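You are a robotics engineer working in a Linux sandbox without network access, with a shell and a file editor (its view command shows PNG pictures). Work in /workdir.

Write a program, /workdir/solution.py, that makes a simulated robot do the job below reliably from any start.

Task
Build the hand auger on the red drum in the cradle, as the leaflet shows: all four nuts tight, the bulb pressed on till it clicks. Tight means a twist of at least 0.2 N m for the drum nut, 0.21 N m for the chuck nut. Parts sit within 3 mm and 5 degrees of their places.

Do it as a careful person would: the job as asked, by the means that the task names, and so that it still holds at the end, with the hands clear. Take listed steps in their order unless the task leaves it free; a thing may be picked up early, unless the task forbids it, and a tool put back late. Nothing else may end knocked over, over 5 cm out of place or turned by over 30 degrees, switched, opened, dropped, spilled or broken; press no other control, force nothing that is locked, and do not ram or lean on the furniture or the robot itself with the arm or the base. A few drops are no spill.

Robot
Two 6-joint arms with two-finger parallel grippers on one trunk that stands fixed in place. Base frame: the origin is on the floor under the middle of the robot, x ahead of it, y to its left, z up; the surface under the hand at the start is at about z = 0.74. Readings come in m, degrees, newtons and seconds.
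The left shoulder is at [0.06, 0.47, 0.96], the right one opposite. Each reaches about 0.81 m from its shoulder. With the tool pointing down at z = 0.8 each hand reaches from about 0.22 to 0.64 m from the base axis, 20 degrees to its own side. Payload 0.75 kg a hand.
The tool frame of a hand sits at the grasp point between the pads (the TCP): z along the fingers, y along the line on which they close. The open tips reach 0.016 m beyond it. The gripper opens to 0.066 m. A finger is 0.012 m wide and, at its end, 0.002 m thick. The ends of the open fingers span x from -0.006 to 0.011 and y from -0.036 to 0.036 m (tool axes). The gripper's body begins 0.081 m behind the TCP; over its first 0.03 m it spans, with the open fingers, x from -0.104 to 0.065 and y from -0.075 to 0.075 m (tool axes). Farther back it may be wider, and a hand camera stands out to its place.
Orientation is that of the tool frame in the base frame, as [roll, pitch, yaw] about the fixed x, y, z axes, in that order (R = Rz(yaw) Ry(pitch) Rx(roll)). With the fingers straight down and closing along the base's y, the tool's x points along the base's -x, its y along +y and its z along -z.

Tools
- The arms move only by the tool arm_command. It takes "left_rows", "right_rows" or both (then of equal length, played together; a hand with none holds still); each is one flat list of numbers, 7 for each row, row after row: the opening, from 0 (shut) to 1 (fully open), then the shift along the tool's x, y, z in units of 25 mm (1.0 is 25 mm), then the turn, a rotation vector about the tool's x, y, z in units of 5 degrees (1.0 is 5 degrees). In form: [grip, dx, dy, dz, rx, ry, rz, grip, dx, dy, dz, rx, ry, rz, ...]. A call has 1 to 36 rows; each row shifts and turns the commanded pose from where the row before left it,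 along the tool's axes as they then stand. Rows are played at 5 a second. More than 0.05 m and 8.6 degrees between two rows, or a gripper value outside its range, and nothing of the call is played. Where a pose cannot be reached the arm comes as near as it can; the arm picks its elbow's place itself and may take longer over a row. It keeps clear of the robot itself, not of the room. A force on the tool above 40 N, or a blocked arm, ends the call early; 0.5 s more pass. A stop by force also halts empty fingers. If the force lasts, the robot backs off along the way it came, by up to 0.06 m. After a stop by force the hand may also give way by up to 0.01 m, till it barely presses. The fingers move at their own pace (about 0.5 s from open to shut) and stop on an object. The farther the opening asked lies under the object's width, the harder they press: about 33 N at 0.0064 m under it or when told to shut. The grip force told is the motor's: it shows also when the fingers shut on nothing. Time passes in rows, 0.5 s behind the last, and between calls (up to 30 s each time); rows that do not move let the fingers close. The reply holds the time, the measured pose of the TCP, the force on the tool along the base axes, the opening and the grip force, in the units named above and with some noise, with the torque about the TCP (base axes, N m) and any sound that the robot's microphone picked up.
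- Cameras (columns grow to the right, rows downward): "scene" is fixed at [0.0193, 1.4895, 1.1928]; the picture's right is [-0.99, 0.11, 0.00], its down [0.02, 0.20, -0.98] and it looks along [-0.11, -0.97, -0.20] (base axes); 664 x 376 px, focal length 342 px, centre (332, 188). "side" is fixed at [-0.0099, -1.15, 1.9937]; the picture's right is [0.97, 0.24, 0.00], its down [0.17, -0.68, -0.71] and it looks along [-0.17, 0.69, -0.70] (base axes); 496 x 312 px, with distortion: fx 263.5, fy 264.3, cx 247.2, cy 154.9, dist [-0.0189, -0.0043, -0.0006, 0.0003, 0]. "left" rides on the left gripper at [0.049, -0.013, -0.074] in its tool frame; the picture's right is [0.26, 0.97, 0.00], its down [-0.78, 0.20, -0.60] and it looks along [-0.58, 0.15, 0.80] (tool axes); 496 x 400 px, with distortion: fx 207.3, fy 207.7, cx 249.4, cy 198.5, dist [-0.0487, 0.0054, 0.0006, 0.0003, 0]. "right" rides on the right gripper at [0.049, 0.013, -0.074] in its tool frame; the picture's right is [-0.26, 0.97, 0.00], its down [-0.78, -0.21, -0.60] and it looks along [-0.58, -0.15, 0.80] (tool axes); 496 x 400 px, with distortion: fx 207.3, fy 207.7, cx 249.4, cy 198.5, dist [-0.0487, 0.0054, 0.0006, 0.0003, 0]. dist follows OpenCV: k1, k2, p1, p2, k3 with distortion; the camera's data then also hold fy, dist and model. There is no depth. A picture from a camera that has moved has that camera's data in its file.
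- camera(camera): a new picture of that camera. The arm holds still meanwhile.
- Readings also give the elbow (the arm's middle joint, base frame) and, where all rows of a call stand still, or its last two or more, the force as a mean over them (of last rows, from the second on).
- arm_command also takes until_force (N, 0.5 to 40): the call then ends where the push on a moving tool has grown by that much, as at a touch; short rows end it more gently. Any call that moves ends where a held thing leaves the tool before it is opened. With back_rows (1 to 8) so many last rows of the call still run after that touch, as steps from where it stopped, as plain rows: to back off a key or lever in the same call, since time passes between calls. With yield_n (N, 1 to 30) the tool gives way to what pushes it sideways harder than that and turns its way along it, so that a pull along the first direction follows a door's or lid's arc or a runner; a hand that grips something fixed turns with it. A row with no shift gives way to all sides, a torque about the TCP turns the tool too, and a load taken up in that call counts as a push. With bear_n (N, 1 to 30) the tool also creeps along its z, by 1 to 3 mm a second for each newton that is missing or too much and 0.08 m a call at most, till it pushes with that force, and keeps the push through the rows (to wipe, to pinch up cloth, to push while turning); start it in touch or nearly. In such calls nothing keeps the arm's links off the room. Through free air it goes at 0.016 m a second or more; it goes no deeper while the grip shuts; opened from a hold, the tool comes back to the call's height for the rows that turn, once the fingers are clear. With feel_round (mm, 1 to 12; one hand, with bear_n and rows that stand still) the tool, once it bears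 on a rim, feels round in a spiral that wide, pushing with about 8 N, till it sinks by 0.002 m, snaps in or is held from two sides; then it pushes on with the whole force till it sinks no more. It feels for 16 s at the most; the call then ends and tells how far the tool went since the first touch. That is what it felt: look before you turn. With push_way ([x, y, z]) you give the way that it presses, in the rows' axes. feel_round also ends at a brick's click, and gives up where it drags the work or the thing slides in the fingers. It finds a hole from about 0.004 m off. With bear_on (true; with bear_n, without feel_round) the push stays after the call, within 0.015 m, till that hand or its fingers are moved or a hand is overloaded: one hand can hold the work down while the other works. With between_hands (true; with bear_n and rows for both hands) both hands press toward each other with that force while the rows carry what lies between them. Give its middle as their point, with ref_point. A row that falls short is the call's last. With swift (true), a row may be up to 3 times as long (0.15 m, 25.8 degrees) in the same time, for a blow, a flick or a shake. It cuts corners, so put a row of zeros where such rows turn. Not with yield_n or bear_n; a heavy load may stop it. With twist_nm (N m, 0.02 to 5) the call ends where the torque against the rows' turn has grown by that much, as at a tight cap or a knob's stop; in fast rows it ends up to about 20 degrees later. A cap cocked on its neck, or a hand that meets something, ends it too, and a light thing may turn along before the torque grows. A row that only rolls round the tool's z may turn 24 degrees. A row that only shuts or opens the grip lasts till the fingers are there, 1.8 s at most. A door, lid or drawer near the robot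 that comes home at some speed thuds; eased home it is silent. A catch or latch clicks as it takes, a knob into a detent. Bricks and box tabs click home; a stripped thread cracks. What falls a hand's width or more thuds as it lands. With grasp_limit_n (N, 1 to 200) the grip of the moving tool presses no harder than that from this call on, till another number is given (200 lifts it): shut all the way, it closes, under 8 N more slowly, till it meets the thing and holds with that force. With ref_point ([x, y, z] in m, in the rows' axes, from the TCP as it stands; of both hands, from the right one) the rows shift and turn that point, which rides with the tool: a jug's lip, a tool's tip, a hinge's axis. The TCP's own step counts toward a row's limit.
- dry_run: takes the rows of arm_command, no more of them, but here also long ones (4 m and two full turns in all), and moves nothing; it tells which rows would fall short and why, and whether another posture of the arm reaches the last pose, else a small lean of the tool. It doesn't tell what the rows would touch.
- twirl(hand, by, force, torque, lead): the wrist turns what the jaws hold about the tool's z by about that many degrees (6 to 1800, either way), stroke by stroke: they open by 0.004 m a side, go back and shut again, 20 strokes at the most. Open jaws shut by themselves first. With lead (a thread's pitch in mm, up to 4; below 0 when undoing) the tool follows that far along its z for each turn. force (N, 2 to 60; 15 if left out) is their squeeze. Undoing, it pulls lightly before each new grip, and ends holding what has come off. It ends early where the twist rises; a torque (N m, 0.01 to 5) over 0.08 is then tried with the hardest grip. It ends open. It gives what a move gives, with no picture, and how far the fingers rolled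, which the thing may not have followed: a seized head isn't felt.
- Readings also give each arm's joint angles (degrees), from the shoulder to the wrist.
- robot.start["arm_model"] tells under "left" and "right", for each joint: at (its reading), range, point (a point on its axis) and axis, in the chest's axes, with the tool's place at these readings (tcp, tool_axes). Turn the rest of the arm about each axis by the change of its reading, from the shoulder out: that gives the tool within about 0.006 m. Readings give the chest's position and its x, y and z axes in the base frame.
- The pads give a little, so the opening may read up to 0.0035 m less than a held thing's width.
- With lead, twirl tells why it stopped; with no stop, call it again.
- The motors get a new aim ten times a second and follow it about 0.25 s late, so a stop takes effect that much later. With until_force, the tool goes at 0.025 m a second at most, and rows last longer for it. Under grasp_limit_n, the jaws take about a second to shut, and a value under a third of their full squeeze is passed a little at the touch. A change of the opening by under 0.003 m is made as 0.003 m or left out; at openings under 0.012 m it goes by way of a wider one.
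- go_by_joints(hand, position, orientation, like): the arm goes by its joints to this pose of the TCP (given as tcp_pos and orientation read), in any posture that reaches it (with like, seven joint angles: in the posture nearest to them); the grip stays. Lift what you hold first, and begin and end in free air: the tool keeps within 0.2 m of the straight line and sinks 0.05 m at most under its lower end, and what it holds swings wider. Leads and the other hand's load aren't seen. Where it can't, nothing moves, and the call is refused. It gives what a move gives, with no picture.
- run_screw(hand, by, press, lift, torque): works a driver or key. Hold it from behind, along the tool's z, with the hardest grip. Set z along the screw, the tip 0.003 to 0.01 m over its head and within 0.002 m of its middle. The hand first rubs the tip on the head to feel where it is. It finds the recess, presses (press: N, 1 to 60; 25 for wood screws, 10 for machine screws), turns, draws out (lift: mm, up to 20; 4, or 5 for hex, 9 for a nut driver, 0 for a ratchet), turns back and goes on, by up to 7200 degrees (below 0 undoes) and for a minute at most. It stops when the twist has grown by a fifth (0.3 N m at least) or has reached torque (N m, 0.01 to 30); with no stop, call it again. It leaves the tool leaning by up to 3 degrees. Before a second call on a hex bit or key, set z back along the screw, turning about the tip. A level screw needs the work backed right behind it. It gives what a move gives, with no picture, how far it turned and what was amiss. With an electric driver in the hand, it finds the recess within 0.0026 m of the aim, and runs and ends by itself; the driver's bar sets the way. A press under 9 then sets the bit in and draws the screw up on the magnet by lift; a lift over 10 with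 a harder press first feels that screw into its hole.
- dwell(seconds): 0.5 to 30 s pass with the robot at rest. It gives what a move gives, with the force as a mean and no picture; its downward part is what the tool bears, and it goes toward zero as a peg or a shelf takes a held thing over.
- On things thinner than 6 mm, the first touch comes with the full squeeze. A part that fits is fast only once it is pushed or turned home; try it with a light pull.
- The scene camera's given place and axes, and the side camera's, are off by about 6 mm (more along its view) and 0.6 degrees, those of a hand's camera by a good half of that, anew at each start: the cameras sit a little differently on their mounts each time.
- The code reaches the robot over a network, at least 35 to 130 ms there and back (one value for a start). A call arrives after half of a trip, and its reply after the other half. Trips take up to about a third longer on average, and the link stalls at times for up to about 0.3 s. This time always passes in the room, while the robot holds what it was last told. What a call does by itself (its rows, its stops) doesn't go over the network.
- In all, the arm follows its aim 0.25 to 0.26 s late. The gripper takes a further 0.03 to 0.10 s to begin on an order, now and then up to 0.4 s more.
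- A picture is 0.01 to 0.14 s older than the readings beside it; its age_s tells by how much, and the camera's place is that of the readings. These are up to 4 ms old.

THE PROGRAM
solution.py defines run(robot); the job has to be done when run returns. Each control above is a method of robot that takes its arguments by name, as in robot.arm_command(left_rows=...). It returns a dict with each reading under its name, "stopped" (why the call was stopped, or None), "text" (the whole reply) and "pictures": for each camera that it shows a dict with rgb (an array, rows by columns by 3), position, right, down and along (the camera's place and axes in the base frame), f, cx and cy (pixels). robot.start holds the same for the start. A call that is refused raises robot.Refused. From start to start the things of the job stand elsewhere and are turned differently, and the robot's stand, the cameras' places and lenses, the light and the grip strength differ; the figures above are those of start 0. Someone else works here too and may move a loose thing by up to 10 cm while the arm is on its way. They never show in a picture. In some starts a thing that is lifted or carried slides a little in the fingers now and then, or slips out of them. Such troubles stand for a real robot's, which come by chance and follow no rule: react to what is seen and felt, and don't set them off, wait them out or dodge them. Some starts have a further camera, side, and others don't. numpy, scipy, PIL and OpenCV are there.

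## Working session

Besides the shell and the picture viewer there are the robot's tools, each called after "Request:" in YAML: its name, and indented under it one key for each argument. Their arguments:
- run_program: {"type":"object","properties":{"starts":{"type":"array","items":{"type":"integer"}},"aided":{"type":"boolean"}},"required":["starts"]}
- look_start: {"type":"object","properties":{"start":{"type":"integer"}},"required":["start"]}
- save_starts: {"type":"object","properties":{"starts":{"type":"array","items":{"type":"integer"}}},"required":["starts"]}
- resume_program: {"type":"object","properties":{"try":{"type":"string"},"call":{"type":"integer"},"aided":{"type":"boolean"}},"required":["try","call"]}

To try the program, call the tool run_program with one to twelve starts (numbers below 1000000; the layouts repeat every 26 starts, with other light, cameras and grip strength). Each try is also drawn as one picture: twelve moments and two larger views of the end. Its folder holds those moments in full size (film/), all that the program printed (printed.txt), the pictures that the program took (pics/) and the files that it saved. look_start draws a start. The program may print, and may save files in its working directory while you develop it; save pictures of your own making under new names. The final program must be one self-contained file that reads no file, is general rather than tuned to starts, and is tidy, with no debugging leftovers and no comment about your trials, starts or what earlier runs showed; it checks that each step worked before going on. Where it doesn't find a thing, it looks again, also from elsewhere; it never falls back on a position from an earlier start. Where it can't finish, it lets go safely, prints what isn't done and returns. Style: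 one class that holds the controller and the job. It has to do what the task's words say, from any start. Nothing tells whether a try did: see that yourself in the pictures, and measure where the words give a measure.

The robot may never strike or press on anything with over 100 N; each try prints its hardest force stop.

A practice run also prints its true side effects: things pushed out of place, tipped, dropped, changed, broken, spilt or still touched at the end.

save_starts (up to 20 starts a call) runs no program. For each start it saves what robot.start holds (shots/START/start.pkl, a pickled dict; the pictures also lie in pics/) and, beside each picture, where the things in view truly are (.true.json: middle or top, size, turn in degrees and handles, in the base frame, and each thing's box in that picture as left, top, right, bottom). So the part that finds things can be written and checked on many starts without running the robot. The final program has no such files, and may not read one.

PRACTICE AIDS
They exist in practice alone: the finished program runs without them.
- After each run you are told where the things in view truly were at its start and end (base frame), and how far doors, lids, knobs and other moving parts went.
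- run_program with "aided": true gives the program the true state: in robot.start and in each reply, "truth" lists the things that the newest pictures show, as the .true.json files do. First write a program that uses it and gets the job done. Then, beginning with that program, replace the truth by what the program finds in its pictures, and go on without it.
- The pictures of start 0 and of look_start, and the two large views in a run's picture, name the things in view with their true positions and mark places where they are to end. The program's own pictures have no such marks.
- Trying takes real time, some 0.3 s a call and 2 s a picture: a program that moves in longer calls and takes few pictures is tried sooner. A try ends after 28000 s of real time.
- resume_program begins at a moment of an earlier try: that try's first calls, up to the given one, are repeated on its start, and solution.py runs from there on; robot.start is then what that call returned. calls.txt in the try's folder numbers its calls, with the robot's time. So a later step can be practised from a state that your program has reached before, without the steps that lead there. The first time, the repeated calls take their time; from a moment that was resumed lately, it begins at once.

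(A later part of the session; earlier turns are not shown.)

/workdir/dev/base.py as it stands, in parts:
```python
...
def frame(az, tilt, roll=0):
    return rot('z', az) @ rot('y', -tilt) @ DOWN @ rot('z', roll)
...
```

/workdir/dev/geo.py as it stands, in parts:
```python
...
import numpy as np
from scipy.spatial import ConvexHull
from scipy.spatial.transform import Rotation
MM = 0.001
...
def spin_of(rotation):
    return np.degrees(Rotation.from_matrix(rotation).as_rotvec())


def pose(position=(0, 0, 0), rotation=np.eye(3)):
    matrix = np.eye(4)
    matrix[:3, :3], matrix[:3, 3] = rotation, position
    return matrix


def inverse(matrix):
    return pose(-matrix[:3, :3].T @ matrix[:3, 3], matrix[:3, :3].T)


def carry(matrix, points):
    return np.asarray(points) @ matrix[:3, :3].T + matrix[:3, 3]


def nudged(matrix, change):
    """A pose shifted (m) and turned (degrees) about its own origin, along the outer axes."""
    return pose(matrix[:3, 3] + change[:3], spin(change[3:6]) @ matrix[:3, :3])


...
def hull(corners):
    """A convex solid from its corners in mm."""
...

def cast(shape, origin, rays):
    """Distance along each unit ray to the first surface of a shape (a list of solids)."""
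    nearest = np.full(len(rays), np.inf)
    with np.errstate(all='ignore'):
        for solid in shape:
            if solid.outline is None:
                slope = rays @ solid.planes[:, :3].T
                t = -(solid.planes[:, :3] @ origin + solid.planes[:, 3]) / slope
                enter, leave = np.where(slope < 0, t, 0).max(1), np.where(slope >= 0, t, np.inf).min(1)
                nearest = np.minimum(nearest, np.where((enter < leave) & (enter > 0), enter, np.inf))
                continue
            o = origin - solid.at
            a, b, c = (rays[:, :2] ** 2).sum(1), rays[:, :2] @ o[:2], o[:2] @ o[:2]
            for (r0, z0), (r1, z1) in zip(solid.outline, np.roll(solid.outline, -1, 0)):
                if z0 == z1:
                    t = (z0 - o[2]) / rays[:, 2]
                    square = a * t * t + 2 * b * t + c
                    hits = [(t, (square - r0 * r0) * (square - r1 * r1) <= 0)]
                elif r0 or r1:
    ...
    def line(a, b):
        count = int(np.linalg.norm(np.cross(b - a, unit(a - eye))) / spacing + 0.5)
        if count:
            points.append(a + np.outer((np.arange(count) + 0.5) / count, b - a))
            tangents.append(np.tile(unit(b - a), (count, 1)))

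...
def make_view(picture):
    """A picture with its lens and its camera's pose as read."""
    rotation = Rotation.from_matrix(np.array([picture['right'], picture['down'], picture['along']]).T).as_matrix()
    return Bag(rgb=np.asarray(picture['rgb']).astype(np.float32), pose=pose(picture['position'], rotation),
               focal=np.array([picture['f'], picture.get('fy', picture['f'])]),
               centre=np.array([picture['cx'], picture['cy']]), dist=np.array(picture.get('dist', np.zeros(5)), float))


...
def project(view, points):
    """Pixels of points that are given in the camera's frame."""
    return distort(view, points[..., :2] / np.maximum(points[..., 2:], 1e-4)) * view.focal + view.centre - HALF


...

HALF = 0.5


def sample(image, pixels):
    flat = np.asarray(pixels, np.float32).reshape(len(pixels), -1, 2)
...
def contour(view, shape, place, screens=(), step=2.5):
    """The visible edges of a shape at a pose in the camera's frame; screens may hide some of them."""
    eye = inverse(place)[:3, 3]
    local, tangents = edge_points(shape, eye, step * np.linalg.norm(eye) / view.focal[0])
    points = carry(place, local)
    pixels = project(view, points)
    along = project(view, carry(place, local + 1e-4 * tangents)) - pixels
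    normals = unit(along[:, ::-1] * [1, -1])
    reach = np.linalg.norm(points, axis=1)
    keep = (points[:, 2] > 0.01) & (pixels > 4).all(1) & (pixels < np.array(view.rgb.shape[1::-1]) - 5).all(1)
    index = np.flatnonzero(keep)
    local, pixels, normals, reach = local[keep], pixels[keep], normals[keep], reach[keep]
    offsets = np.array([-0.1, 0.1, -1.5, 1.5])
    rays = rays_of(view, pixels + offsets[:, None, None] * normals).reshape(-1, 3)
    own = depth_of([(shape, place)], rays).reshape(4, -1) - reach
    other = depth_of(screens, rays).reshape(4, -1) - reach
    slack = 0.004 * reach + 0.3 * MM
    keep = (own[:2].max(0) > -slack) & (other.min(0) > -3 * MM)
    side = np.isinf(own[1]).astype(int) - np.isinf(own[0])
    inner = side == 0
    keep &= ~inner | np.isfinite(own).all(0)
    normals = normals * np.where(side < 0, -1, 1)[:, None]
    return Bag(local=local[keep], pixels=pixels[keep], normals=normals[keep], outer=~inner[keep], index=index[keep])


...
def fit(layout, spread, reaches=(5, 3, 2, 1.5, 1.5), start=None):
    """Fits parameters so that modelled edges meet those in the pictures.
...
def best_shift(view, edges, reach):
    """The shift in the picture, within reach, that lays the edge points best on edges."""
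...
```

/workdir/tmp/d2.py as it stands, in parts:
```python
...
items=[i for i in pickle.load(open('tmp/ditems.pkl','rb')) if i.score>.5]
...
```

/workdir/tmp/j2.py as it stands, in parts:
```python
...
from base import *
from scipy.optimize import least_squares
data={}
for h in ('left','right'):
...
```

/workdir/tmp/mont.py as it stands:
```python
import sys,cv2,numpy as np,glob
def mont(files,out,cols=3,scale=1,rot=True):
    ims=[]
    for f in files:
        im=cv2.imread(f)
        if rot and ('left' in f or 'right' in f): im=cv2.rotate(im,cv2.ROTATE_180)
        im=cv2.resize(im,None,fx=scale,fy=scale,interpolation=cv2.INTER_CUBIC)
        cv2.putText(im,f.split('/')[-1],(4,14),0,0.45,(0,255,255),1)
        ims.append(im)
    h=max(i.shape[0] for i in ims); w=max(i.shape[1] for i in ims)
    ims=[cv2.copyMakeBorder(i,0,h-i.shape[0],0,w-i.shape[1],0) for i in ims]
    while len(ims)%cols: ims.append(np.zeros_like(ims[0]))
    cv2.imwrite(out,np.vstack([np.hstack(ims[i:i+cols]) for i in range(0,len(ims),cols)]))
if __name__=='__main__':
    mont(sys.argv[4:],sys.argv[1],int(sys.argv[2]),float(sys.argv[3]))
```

View /workdir/tmp/m0.png

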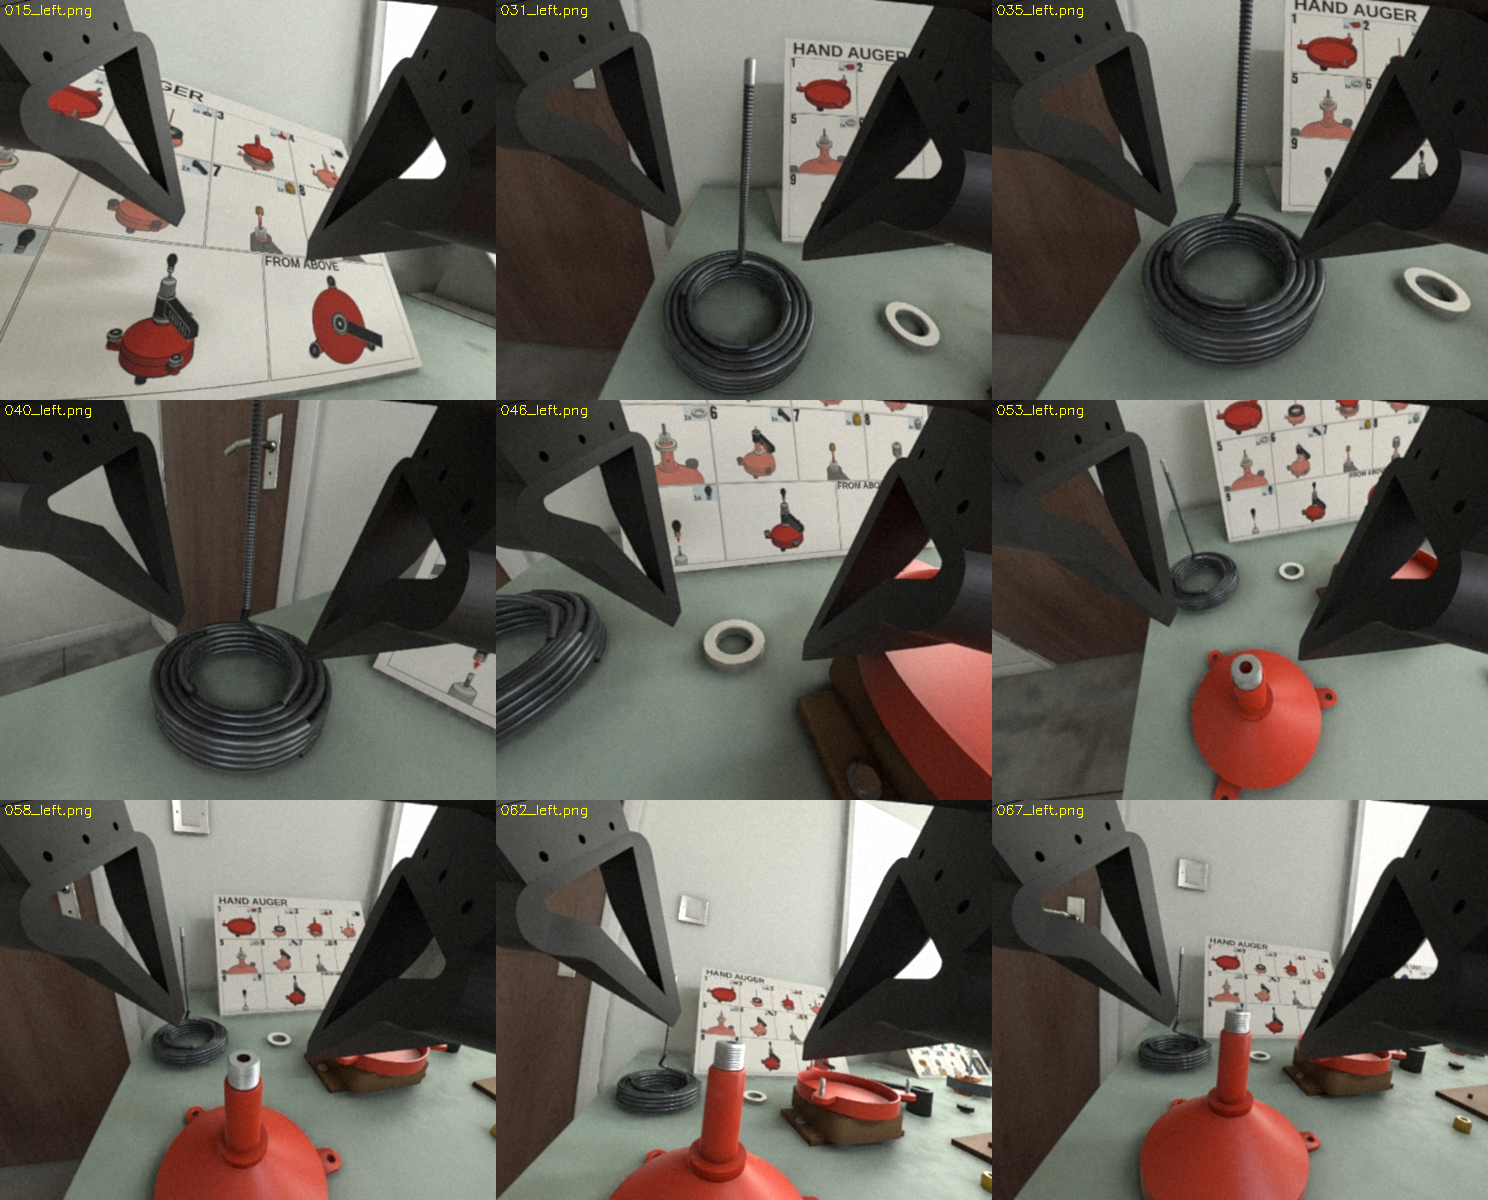

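View /workdir/tmp/m1.png

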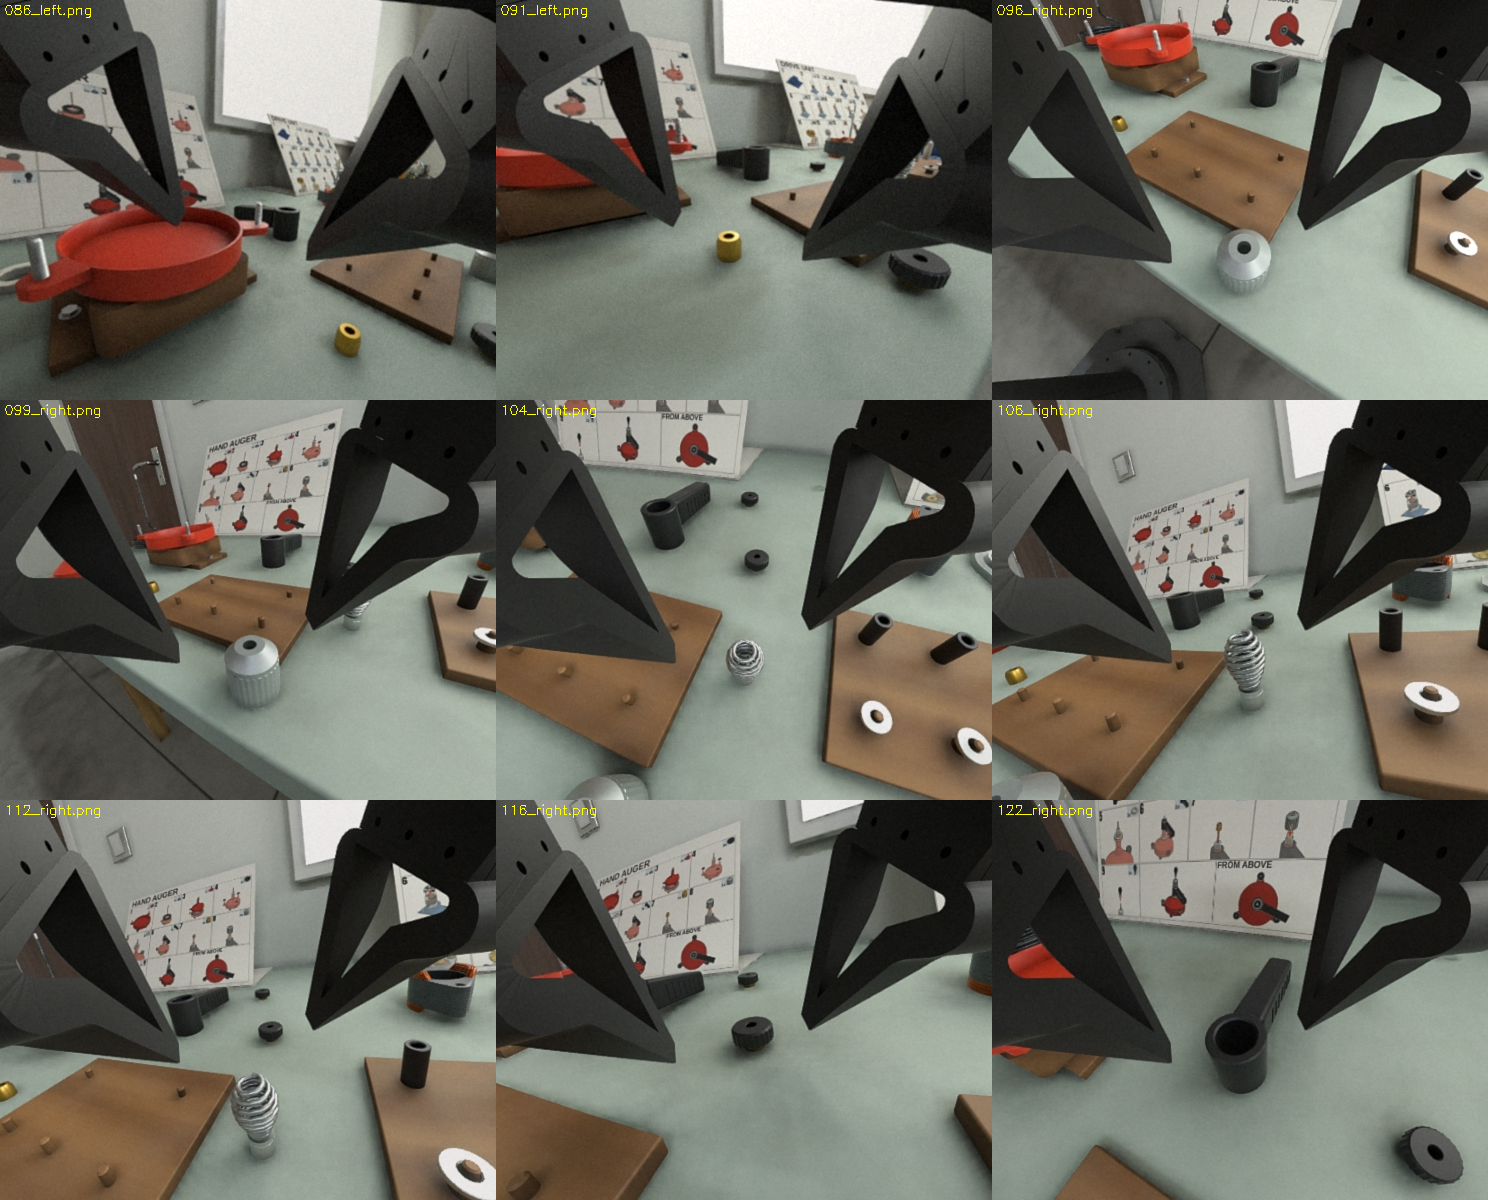

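```bash
cd /workdir; ls runs/010_start0; head -20 runs/010_start0/calls.txt | cut -c1-220; wc -l runs/010_start0/calls.txt; tail -3 runs/010_start0/calls.txt | cut -c1-200; python - <<'E'
import pickle,numpy as np
log,pics=pickle.load(open('runs/010_start0/log.pkl','rb'))
print(len(log),len(pics))
r=log[3]['r']; print({k:v for k,v in r.items() if k not in('text','truth')}); print(r['text'])
p=pics[2]['pic']; print({k:v for k,v in p.items() if k!='rgb'}); print(str(pics[9]['truth'])[:600])
E
cat tmp/d2.py; cat tmp/d1.py
```

```text
calls.txt
film
film.png
log.pkl
pics
printed.txt
solution.py
1 3.0 s arm_command
2 6.4 s arm_command
3 7.8 s arm_command
4 7.8 s camera
5 9.2 s arm_command
6 9.3 s camera
7 10.8 s arm_command
8 10.9 s camera
9 12.5 s arm_command
10 12.6 s camera
11 14.1 s arm_command
12 14.2 s camera
13 16.0 s arm_command
14 16.1 s camera
15 18.9 s arm_command
16 18.9 s camera
17 21.1 s arm_command
18 21.1 s camera
19 22.5 s arm_command
20 22.6 s camera
114 runs/010_start0/calls.txt
112 108.5 s arm_command
113 108.5 s camera
114 112.2 s arm_command
66 48
{'stopped': None, 'clock': 9.2, 'left_tcp_pos': [0.453, 0.1964, 1.1144], 'left_orientation': [179.7, 74.2, 169.7], 'left_force': [5.2, -7.0, -0.3], 'left_mean force': [5.82, -7.67, -0.32], 'left_ft_torque': [0.05, -0.05, 0.01], 'left_opening': 0.05, 'left_grip_force': 0.1, 'left_joint angles': [49.7, -5.5, 0.0, 114.0, -87.9, 37.9, 99.9], 'left_elbow': [0.0801, 0.4471, 1.2642], 'right_tcp_pos': [0.3018, -0.4535, 1.0483], 'right_orientation': [179.0, -0.5, 179.9], 'right_force': [6.4, 1.7, 1.4], 'right_mean force': [7.06, 1.09, 1.42], 'right_ft_torque': [-0.05, -0.2, -0.02], 'right_opening': 0.066, 'right_grip_force': 0.0, 'right_joint angles': [3.0, -21.7, 0.0, 114.2, 1.0, 88.1, 3.1], 'right_elbow': [0.0039, -0.4729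, 1.261], "left joints allow a turn about the tool's z of": [270.0, -70.0], 'chest position': [-0.0, 0.0001, 0.9602], 'chest axes': [[1.0, 0.0, 0.0], [0.0, 1.0, 0.0], [0.0, 0.0, 1.0]]}
clock: 9.2
left_tcp_pos: [0.453, 0.1964, 1.1144]
left_orientation: [179.7, 74.2, 169.7]
left_force: [5.2, -7.0, -0.3]
left_mean force: [5.82, -7.67, -0.32]
left_ft_torque: [0.05, -0.05, 0.01]
left_opening: 0.05
left_grip_force: 0.1
left_joint angles: [49.7, -5.5, 0.0, 114.0, -87.9, 37.9, 99.9]
left_elbow: [0.0801, 0.4471, 1.2642]
right_tcp_pos: [0.3018, -0.4535, 1.0483]
right_orientation: [179.0, -0.5, 179.9]
right_force: [6.4, 1.7, 1.4]
right_mean force: [7.06, 1.09, 1.42]
right_ft_torque: [-0.05, -0.2, -0.02]
right_opening: 0.066
right_grip_force: 0.0
right_joint angles: [3.0, -21.7, 0.0, 114.2, 1.0, 88.1, 3.1]
right_elbow: [0.0039, -0.4729, 1.261]
left joints allow a turn about the tool's z of: [270.0, -70.0]
chest position: [-0.0, 0.0001, 0.9602]
chest axes: [[1.0, 0.0, 0.0], [0.0, 1.0, 0.0], [0.0, 0.0, 1.0]]
{'position': array([0.3668, 0.199 , 1.088 ]), 'right': array([ 0.102 ,  0.9646, -0.2434]), 'down': array([-0.3219,  0.2636,  0.9093]), 'along': array([ 0.9413, -0.0144,  0.3374]), 'f': 207.3, 'cx': 249.4, 'cy': 198.5, 'fy': 207.7, 'dist': array([-0.0487,  0.0054,  0.0006,  0.0003,  0.    ]), 'model': 'radial', 'age_s': 0.018}
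[{'name': 'cable coil', 'centre': [0.625, 0.358, 0.838], 'size': [0.127, 0.127, 0.196], 'yaw': -96.0, 'tilt': 0, 'foot_top_z': [0.74, 0.936]}, {'name': 'drum cover', 'centre': [0.421, 0.311, 0.804], 'size': [0.164, 0.161, 0.128], 'yaw': -60.0, 'tilt': 0, 'foot_top_z': [0.74, 0.868]}, {'name': 'thrust ring', 'centre': [0.614, 0.204, 0.744], 'size': [0.042, 0.042, 0.009], 'yaw': 58.0, 'tilt': 0, 'foot_top_z': [0.74, 0.749]}, {'name': 'pistol grip', 'centre': [0.591, -0.093, 0.763], 'size': [0.134, 0.039, 0.046], 'yaw': 2.0, 'tilt': 0, 'foot_top_z': [0.74, 0.786]}, {'name': 'cable collet', 'centr
import sys,time; sys.path.insert(0,'dev')
from shapefit import *
items=[i for i in pickle.load(open('tmp/ditems.pkl','rb')) if i.score>.5]
p=[67,64.8,18.4,16,82,9.7,11.9,5.6,2.7,18.3]
S=drum(p)
for it in items:
    best=None
    for yaw in (-12,-8,-4,0,4,8,12):
        pl=it.place@pose(rotation=turn('z',yaw)); E=contour(it.view,S,pl,it.screens,4); off,tr=match_edges(it.view,E,2); sc=(tr*(abs(off)<1.5))[E.outer].mean()
        if best is None or sc>best[0]: best=(sc,pl)
    pl=best[1]
    r=fit(lambda x:[(it.view,S,nudged(pl,x),it.screens)],[.01,.01,.015,4,4,4],(4,3,2))
    it.place=nudged(pl,r.x); it.score=r.score
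print(np.sort([i.score for i in items]).round(2))
p=fit_shape(drum,p,[2,2,3,3,.01,2,2,2,.5,2],items,[.01,.01,.01,3,3,3],(2,1.5,1.5))
pickle.dump(items,open('tmp/ditems2.pkl','wb'))
import sys,time; sys.path.insert(0,'dev')
from shapefit import *
mounts=pickle.load(open('tmp/mounts.pkl','rb'))
p=[68,65.5,18,15,82,9,12,6,3,18]
items=[]
for si,st in enumerate((0,7,8,11,17,20)):
  log,pics=pickle.load(open(f'runs/010_start{st}/log.pkl','rb'))
  D=[t for q in pics for t in q['truth'] if t['name']=='auger drum'][0]['centre']; D=pose([D[0]-.012,D[1],.803])
  for q in pics:
    if q['tag']!='drum': continue
    h=q['hand']; v=make_view(q['pic']); M=mounts[2*si+(h=='right')]
    T=pose(q['last'][h+'_tcp_pos'],RM(q['last'][h+'_orientation']))
    pl=inverse(T@M)@D; sc=fingers(M,.066)
    E=contour(v,drum(p),pl,sc,5); sh,score=best_shift(v,E,35); pl=aim(v,pl,sh)
    r=fit(lambda x:[(v,drum(p),nudged(pl,x),sc)],[.01,.01,.015,4,4,4],(6,4,3,2))
    items.append(Bag(view=v,place=nudged(pl,r.x),screens=sc,st=st,h=h,T=T,M=M,D=D,last=q['last'],qc=q['qc'],score=r.score))
  print(st,[round(i.score,2) for i in items if i.st==st],flush=True)
pickle.dump(items,open('tmp/ditems.pkl','wb'))
sub=[i for i in items if i.score>.4][::6]
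p=fit_shape(drum,p,[2,2,3,3,.01,2,2,2,.5,2],sub,[.01,.01,.01,3,3,3],(3,2,2,1.5,1.5))
sheet([overlay(i.view,[i.edges],480) for i in sub[:12]],'tmp/v.png')
```

```bash
cd /workdir; python - <<'E'
import pickle,numpy as np,sys
sys.path.insert(0,'dev')
log,pics=pickle.load(open('runs/010_start0/log.pkl','rb'))
for p in pics: 
    h=p['hand']; print(p['tag'],h,p['last'][h+'_opening'],p['last'][h+'_tcp_pos'],p['last'][h+'_orientation'],np.round(p['qc'][h]))
E
python - <<'E'
import pickle,numpy as np
np.set_printoptions(precision=4,suppress=True)
M=pickle.load(open('/workdir/tmp/mounts.pkl','rb'))
print(np.mean(M[::2],0)); print(np.mean(M[1::2],0))
E
python tmp/mont.py tmp/m0.png 4 0.75 $(ls runs/010_start7/pics/*_left.png | head -16)
```

```text
finger left 0.066 [0.4531, 0.1961, 1.1144] [179.8, 74.2, 169.8] [ -50.   -7.  115.   89.   38. -100.]
finger left 0.05 [0.453, 0.1964, 1.1144] [179.7, 74.2, 169.7] [ -50.   -7.  115.   89.   38. -100.]
finger left 0.033 [0.4529, 0.1966, 1.1143] [179.6, 74.2, 169.6] [ -50.   -7.  115.   89.   38. -100.]
finger left 0.016 [0.4528, 0.1968, 1.1145] [179.5, 74.2, 169.5] [ -50.   -7.  115.   89.   38. -100.]
finger left 0.006 [0.4526, 0.1969, 1.1146] [179.4, 74.2, 169.4] [ -50.   -7.  115.   89.   38. -100.]
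finger left 0.066 [0.4525, 0.1971, 1.1148] [179.2, 74.2, 169.1] [ -50.   -7.  115.   89.   38. -100.]
drum left 0.066 [0.4486, 0.0919, 0.9795] [179.5, 17.9, 174.1] [-49.  29.  66.  13.  72. -46.]
drum left 0.066 [0.4696, 0.1211, 0.9618] [172.0, 10.2, 119.4] [-42.  28.  68.   5.  71.  17.]
drum left 0.066 [0.4969, 0.1187, 0.9733] [-177.6, 6.7, 138.3] [-38.  40.  47.  -3.  87.   4.]
drum left 0.066 [0.4896, 0.1371, 0.9773] [-174.1, 8.5, 137.6] [-35.  31.  58.  -7.  81.   8.]
drum left 0.066 [0.4912, 0.1371, 0.9772] [-174.5, 8.6, 137.7] [-35.  31.  58.  -7.  81.   8.]
drum left 0.066 [0.4855, 0.1369, 0.9948] [-174.2, 10.6, 137.9] [-35.  31.  58.  -7.  81.   8.]
drum left 0.066 [0.4801, 0.1119, 1.008] [-178.5, 6.8, 154.0] [-41.  38.  44.   1.  91. -15.]
drum left 0.066 [0.4616, 0.09, 0.9807] [-174.4, 11.3, -164.2] [-46.  32.  57.   8.  79. -62.]
drum left 0.066 [0.4797, 0.121, 0.9562] [175.0, 8.5, 118.3] [-40.  31.  63.   2.  75.  21.]
drum left 0.066 [0.4983, 0.1267, 0.9761] [-173.5, 7.4, 143.9] [-36.  38.  50.  -6.  85.   1.]
drum left 0.066 [0.5025, 0.1282, 0.9576] [-173.5, 5.8, 144.5] [-36.  38.  50.  -6.  85.   1.]
drum left 0.066 [0.4984, 0.126, 0.9729] [-173.1, 7.4, 144.6] [-36.  38.  50.  -6.  85.   1.]
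drum left 0.066 [0.4655, 0.106, 0.9632] [-178.5, 12.6, 168.1] [-44.  29.  64.   6.  73. -33.]
drum left 0.066 [0.436, 0.1098, 0.9748] [-177.7, 18.9, 171.2] [-48.  21.  78.  12.  64. -42.]
drum left 0.066 [0.4615, 0.0948, 1.0063] [-175.7, 11.0, -175.2] [-45.  34.  52.   6.  84. -50.]
drum left 0.066 [0.4652, 0.1571, 0.9739] [-175.1, 17.3, 137.3] [-35.  19.  81.  -8.  63.  12.]
drum left 0.066 [0.466, 0.1597, 0.9755] [-175.2, 17.3, 137.3] [-35.  19.  81.  -8.  63.  12.]
drum left 0.066 [0.4623, 0.1565, 0.9891] [-174.6, 18.8, 137.3] [-35.  19.  81.  -8.  63.  12.]
drum left 0.066 [0.4839, 0.1903, 0.9872] [170.0, 18.5, 83.1] [-28.  20.  80. -15.  65.  72.]
drum left 0.066 [0.4991, 0.1323, 0.9897] [-176.5, 6.7, 124.7] [-36.  41.  42.  -5.  92.  19.]
drum left 0.066 [0.4743, 0.1353, 0.9855] [175.0, 7.1, 109.3] [-39.  29.  61.   1.  80.  32.]
drum left 0.066 [0.4664, 0.1137, 1.0014] [179.1, 10.1, 150.0] [-43.  32.  56.   3.  83. -13.]
drum left 0.066 [0.4706, 0.1115, 0.9845] [178.7, 8.7, 149.9] [-43.  32.  56.   3.  83. -13.]
drum left 0.066 [0.4638, 0.1136, 1.0003] [179.2, 10.3, 150.1] [-43.  32.  56.   3.  83. -13.]
finger right 0.066 [0.448, -0.2048, 1.1276] [176.5, 75.3, -173.8] [ 50.  -7. 115. -89.  38. 100.]
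finger right 0.05 [0.448, -0.2042, 1.1272] [177.0, 75.3, -173.1] [ 50.  -7. 115. -89.  38. 100.]
finger right 0.033 [0.4477, -0.2027, 1.1274] [176.2, 75.4, -173.6] [ 50.  -7. 115. -89.  38. 100.]
finger right 0.017 [0.4477, -0.2027, 1.1272] [176.7, 75.3, -173.1] [ 50.  -7. 115. -89.  38. 100.]
finger right 0.006 [0.4477, -0.2027, 1.1272] [176.5, 75.4, -173.3] [ 50.  -7. 115. -89.  38. 100.]
finger right 0.066 [0.4478, -0.2026, 1.1271] [176.5, 75.4, -173.3] [ 50.  -7. 115. -89.  38. 100.]
drum right 0.066 [0.5015, -0.0155, 0.9368] [149.5, 28.4, -144.7] [  37.   43.   58. -143.  -57.  159.]
drum right 0.066 [0.5773, -0.0075, 0.9775] [-141.2, 51.6, -98.4] [  46.   34.   72. -166.  -40.  128.]
drum right 0.066 [0.5848, 0.0057, 1.0094] [-132.3, 61.2, -88.9] [  40.   44.   56. -149.  -52.  174.]
drum right 0.066 [0.4948, 0.1126, 1.1052] [-56.5, 59.7, 6.6] [ 61.  51.  46. -26.  55.  67.]
drum right 0.066 [0.4967, 0.1197, 1.0771] [-58.0, 61.1, 5.8] [ 61.  51.  46. -26.  55.  67.]
drum right 0.066 [0.4933, 0.112, 1.1071] [-56.2, 59.3, 7.2] [ 61.  51.  46. -26.  55.  67.]
drum right 0.066 [0.5123, 0.102, 1.1578] [-97.3, 52.4, -19.8] [47. 45. 55. 13. 47. 20.]
drum right 0.066 [0.5173, 0.0972, 1.1727] [-100.0, 6.8, -17.2] [ 41.  53.  37.  23.  66. -73.]
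drum right 0.066 [0.4607, 0.0594, 1.1397] [-101.7, 42.6, -36.3] [ 48.  42.  45.   6.  68. -20.]
drum right 0.066 [0.5314, 0.0499, 1.159] [-96.9, 26.8, -11.3] [ 35.  39.  66.  39.  52. -73.]
drum right 0.066 [0.5389, 0.055, 1.1321] [-99.0, 28.2, -11.7] [ 35.  39.  66.  39.  52. -73.]
drum right 0.066 [0.5343, 0.0474, 1.1597] [-96.8, 26.7, -11.3] [ 35.  39.  66.  39.  52. -73.]
[[ 0.2563 -0.7754 -0.5772  0.0499]
 [ 0.9666  0.2052  0.1535 -0.0146]
 [-0.0005 -0.5972  0.8021 -0.0781]
 [ 0.      0.      0.      1.    ]]
[[-0.2592 -0.7753 -0.576   0.0474]
 [ 0.9658 -0.2066 -0.1566  0.012 ]
 [ 0.0024 -0.5969  0.8023 -0.0757]
 [ 0.      0.      0.      1.    ]]
```

View /workdir/tmp/m0.png

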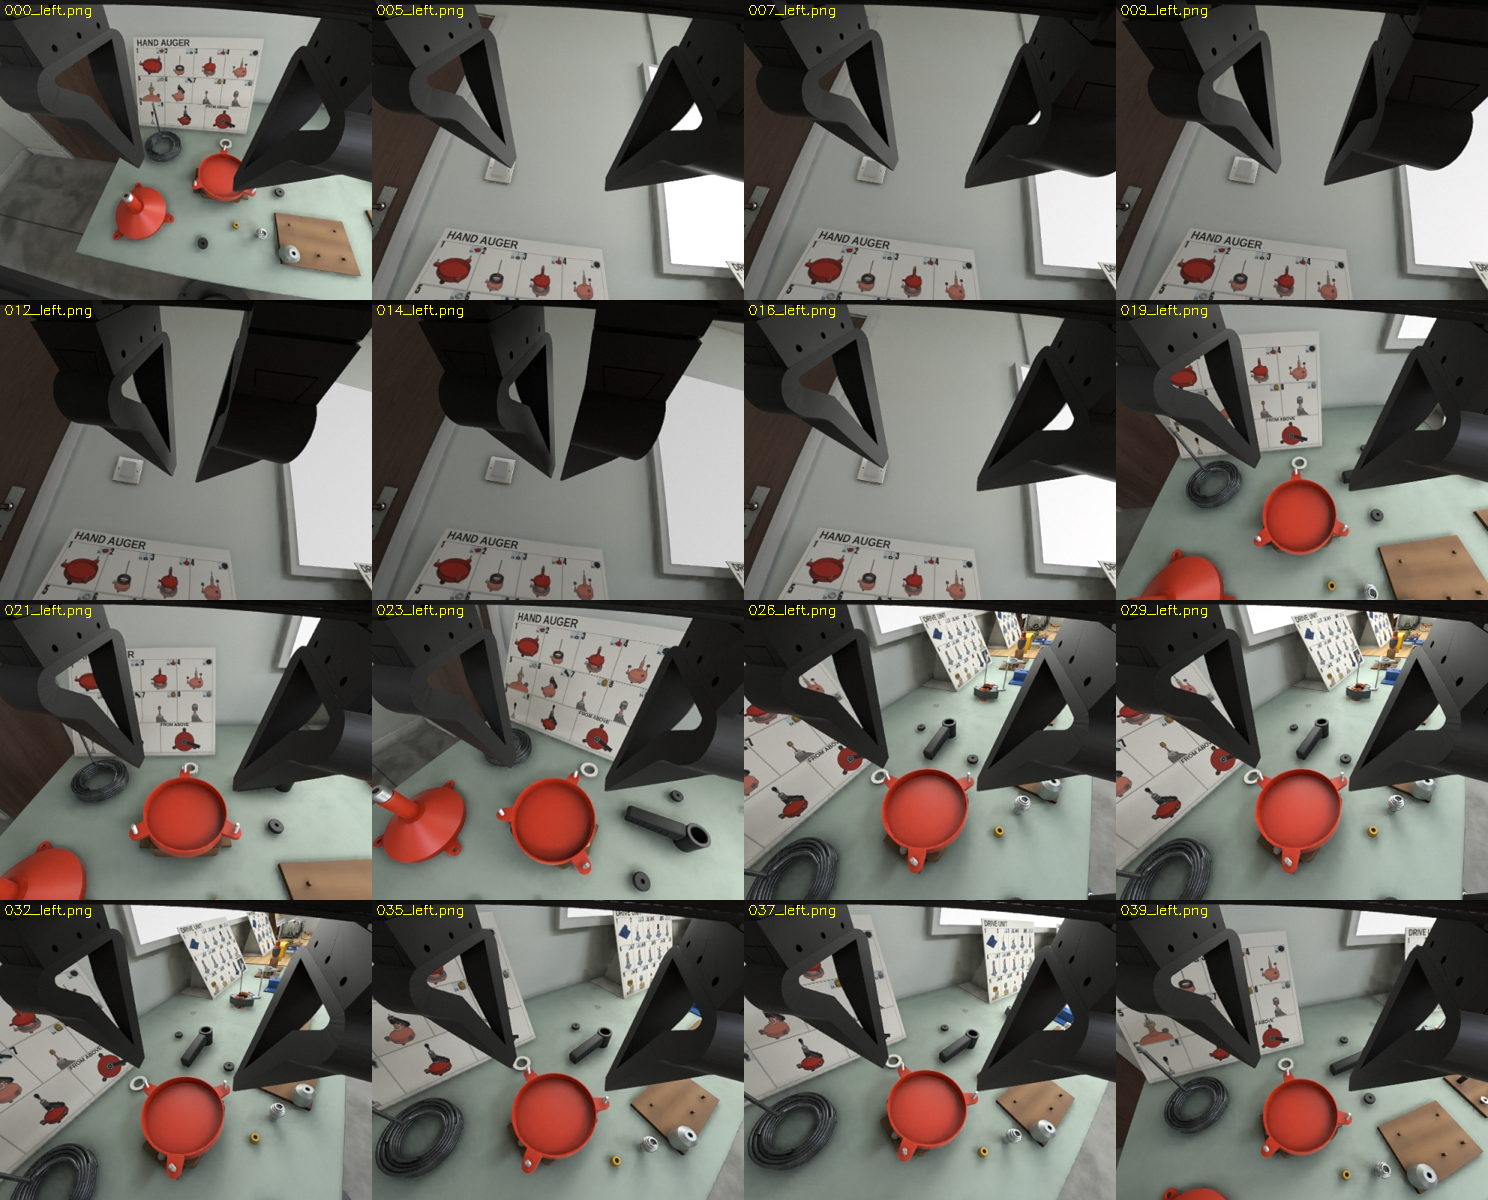

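```bash
cd /workdir; python - <<'E'
s=open('dev/geo.py').read()
s=s.replace('''def cast(shape, origin, rays):''','''def wire(*lines):
    """Bare straight edges between corners in mm, which hide nothing."""
    return Bag(outline=None, planes=None, lines=np.array(lines, float) * MM)


def cast(shape, origin, rays):''')
s=s.replace('''        for solid in shape:
            if solid.outline is None:
                slope =''','''        for solid in shape:
            if solid.outline is None and solid.planes is None:
                continue
            if solid.outline is None:
                slope =''')
s=s.replace('''    for solid in shape:
        if solid.outline is None:
            for a, b, one, two''','''    for solid in shape:
        if solid.outline is None and solid.planes is None:
            for a, b in solid.lines:
                line(a, b)
            continue
        if solid.outline is None:
            for a, b, one, two''')
s=s.replace("    inner = side == 0\n","    inner = (side == 0) & np.isfinite(own).any(0)\n")
s=s.replace("from scipy.spatial import ConvexHull","from scipy.optimize import least_squares\nfrom scipy.spatial import ConvexHull")
s=s.replace("\n\nHALF = 0.5\n","").replace(" - HALF"," - 0.5").replace(" + HALF"," + 0.5")
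open('dev/geo.py','w').write(s)
E
cat > dev/hand.py <<'E'


# ---------------------------------------------------------------- the gripper

FINGERS = [[hull([(x, side * y, z) for x, y, z in [(-3.1, 0, 16), (6.65, 0, 16), (-3.1, 1.9, 16), (6.65, 1.9, 16),
                                                    (-27, 6.6, -50), (22, 6.6, -50), (-27, 31, -50), (20, 31, -50)]]),
            hull([(x, side * y, z) for x, z in [(12, -24), (27, -33), (32, -42), (30, -51), (24, -75), (-22, -75), (-27, -50)]
                  for y in (1.6 - z / 10, 34)])] for side in (1, -1)]
FINGER_EDGES = [[wire([(-3.75, side * 0.13, 14.2), (-19, side * 4.4, -28)], [(-0.7, 0, 16), (4.2, 0, 16)],
                      [(7.2, side * 3.2, 13.1), (11.7, side * 13.1, -9.2)])] for side in (1, -1)]


def box_points(x, y, z, spacing):
    """Points (m) on the faces of a box whose spans are given in mm."""
    lines = [np.linspace(low, high, int(np.ceil(abs(high - low) / spacing)) + 1) for low, high in (x, y, z)]
    points = np.stack(np.meshgrid(*lines), -1).reshape(-1, 3)
    return points[((points == points.min(0)) | (points == points.max(0))).any(1)] * MM


def finger_points():
    depths = [-75, -50, -33, -20, 16]
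    bounds = [(-22, -27, -21, -16.1, -3.1), (24, 32, 27, 13.9, 6.7), (9, 6.6, 4.9, 3.6, 0), (34, 34, 25, 17.9, 1.9)]
    slices = []
    for z in (16, 12, 8, 3, -2, -8, -14, -20, -27, -34, -42, -50, -62, -75):
        x0, x1, y0, y1 = (np.interp(z, depths, bound) for bound in bounds)
        slices.append(box_points((x0, x1), (y0, y1), (z, z), 6 if z > -25 else 11))
    return np.vstack(slices)


FINGER_POINTS = finger_points()
BODY_POINTS = np.vstack([box_points(*spans, 12) for spans in [
    ((-15, 33), (-75, 75), (-105, -75)), ((-40, 25), (-25, 25), (-225, -105)),
    ((-110, -40), (-21, 21), (-140, -85)), ((42, 66), (-24, 24), (-92, -69))]])


def hand_points(opening):
    finger = FINGER_POINTS + [0, opening / 2, 0]
    return np.vstack([finger, finger * [1, -1, 1], BODY_POINTS])


def finger_places(mount, opening):
    """The poses of the two fingers in the hand camera's frame."""
    return [inverse(mount) @ pose([0, side * opening / 2, 0]) for side in (1, -1)]


def fit_mount(views, mount):
    """The hand camera's true pose on the tool, from pictures of the fingers at several openings, the widest first."""
    def moved(x):
        return nudged(mount, np.r_[x[:3] * MM, x[3:]])

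    def layout(x):
        return [(view, shape, place, ()) for view in views
                for shape, place in zip(FINGER_EDGES, finger_places(moved(x), view.opening))]

    wide, narrow = (cv2.GaussianBlur(view.rgb, (0, 0), 1) + 1 for view in views[:2])
    gain = np.median((narrow / wide).reshape(-1, 3), axis=0)
    change = np.minimum(4 * np.linalg.norm(narrow / gain - wide, axis=2), 100).astype(np.float32)
    tip, seen = np.array([0.002, 0, 0.016]), []
    for view, shape, place, _ in layout(np.zeros(6))[2:4]:
        shift = best_shift(Bag(rgb=cv2.merge([change] * 3)), contour(view, shape, place), 16)[0]
        seen.append(project(view, carry(place, tip)) + shift)
    spread = np.array([3, 3, 3, 0.2, 0.2, 0.2])
    rough = least_squares(lambda x: np.r_[(np.array([project(view, carry(place, tip)) for view, _, place, _ in layout(x)[2:4]])
                                           - seen).ravel(), x / spread], np.zeros(6)).x
    found = fit(layout, 2 * spread, (3, 2, 1.5, 1.2), rough)
    return moved(found.x), found.score
E
cat > dev/mk.sh <<'E'
#!/bin/sh
cd /workdir/dev
cat geo.py kin.py hand.py shapes.py sight.py > lib.py
cat lib.py job_*.py > full.py
if [ -n "$1" ]; then cat full.py harness.py $1 > ../solution.py; fi
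E
chmod +x dev/mk.sh; touch dev/shapes.py dev/sight.py dev/job_0.py; dev/mk.sh
cat > tmp/f4.py <<'E'
import sys,time; sys.path.insert(0,'dev')
from lib import *; from dbg import *; from base import RM
old=pickle.load(open('tmp/mounts.pkl','rb')); i=0
print(len(FINGER_POINTS),len(BODY_POINTS))
for st in (0,7,8,11,17,20):
  log,pics=pickle.load(open(f'runs/010_start{st}/log.pkl','rb'))
  for h in ('left','right'):
    V=[]
    P=[p for p in pics if p['tag']=='finger' and p['hand']==h]
    for p in [P[0],P[2],P[3]]:
        v=make_view(p['pic']); T=pose(p['last'][h+'_tcp_pos'],RM(p['last'][h+'_orientation'])); v.opening=p['last'][h+'_opening']; V.append(v)
    t=time.time(); M,s=fit_mount(V,inverse(T)@v.pose); print(st,h,round(s,2),(M-old[i])[:3,3]*1000,spin_of(M[:3,:3]@old[i][:3,:3].T),M[:3,3]*1000,round(time.time()-t,2)); i+=1
E
python tmp/f4.py
```

```text
245 682
0 left 1.0 [ 0.0643  0.1646 -0.0649] [0.0574 0.0037 0.1291] [ 48.6855 -15.3088 -77.6401] 0.12
0 right 0.97 [ 0.3032 -0.7817  0.3296] [-0.2386 -0.0629 -0.3157] [ 47.2065  12.8345 -75.7741] 0.12
7 left 1.0 [0.0065 0.1418 0.0091] [ 0.0725 -0.0525  0.0317] [ 52.5702 -13.5027 -79.965 ] 0.12
7 right 0.95 [ 0.0729 -0.213   0.0341] [-0.0992 -0.0307 -0.0666] [ 46.8964  12.3182 -73.0776] 0.11
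8 left 1.0 [-0.1046 -0.5683  0.2318] [-0.1488 -0.0666 -0.2052] [ 50.7282 -16.5575 -77.1523] 0.1
8 right 1.0 [ 0.0441 -0.3555 -0.209 ] [-0.0713  0.0255 -0.1576] [ 49.7366  13.4726 -76.4106] 0.07
11 left 0.94 [ 0.0511  0.1048 -0.073 ] [0.0401 0.0339 0.0326] [ 48.2168 -13.067  -78.1348] 0.07
11 right 0.94 [0.2473 0.1646 0.1664] [ 0.0162 -0.0922  0.022 ] [ 48.4663  14.1113 -81.3163] 0.07
17 left 1.0 [ 0.0281 -0.0075  0.0146] [ 0.0073 -0.0001  0.0075] [ 48.4995 -14.096  -79.2474] 0.07
17 right 0.94 [ 0.1051  0.065  -0.2925] [-0.0232  0.0314 -0.0289] [ 42.8718  10.1825 -71.3274] 0.07
20 left 1.0 [ 0.1001 -0.4641  0.4125] [-0.1413 -0.0822 -0.1732] [ 51.1225 -15.8946 -76.1714] 0.07
20 right 0.7 [ 0.0066  0.153  -0.5607] [ 0.0249 -0.0404  0.1107] [ 49.8177   8.0969 -76.8485] 0.07
```

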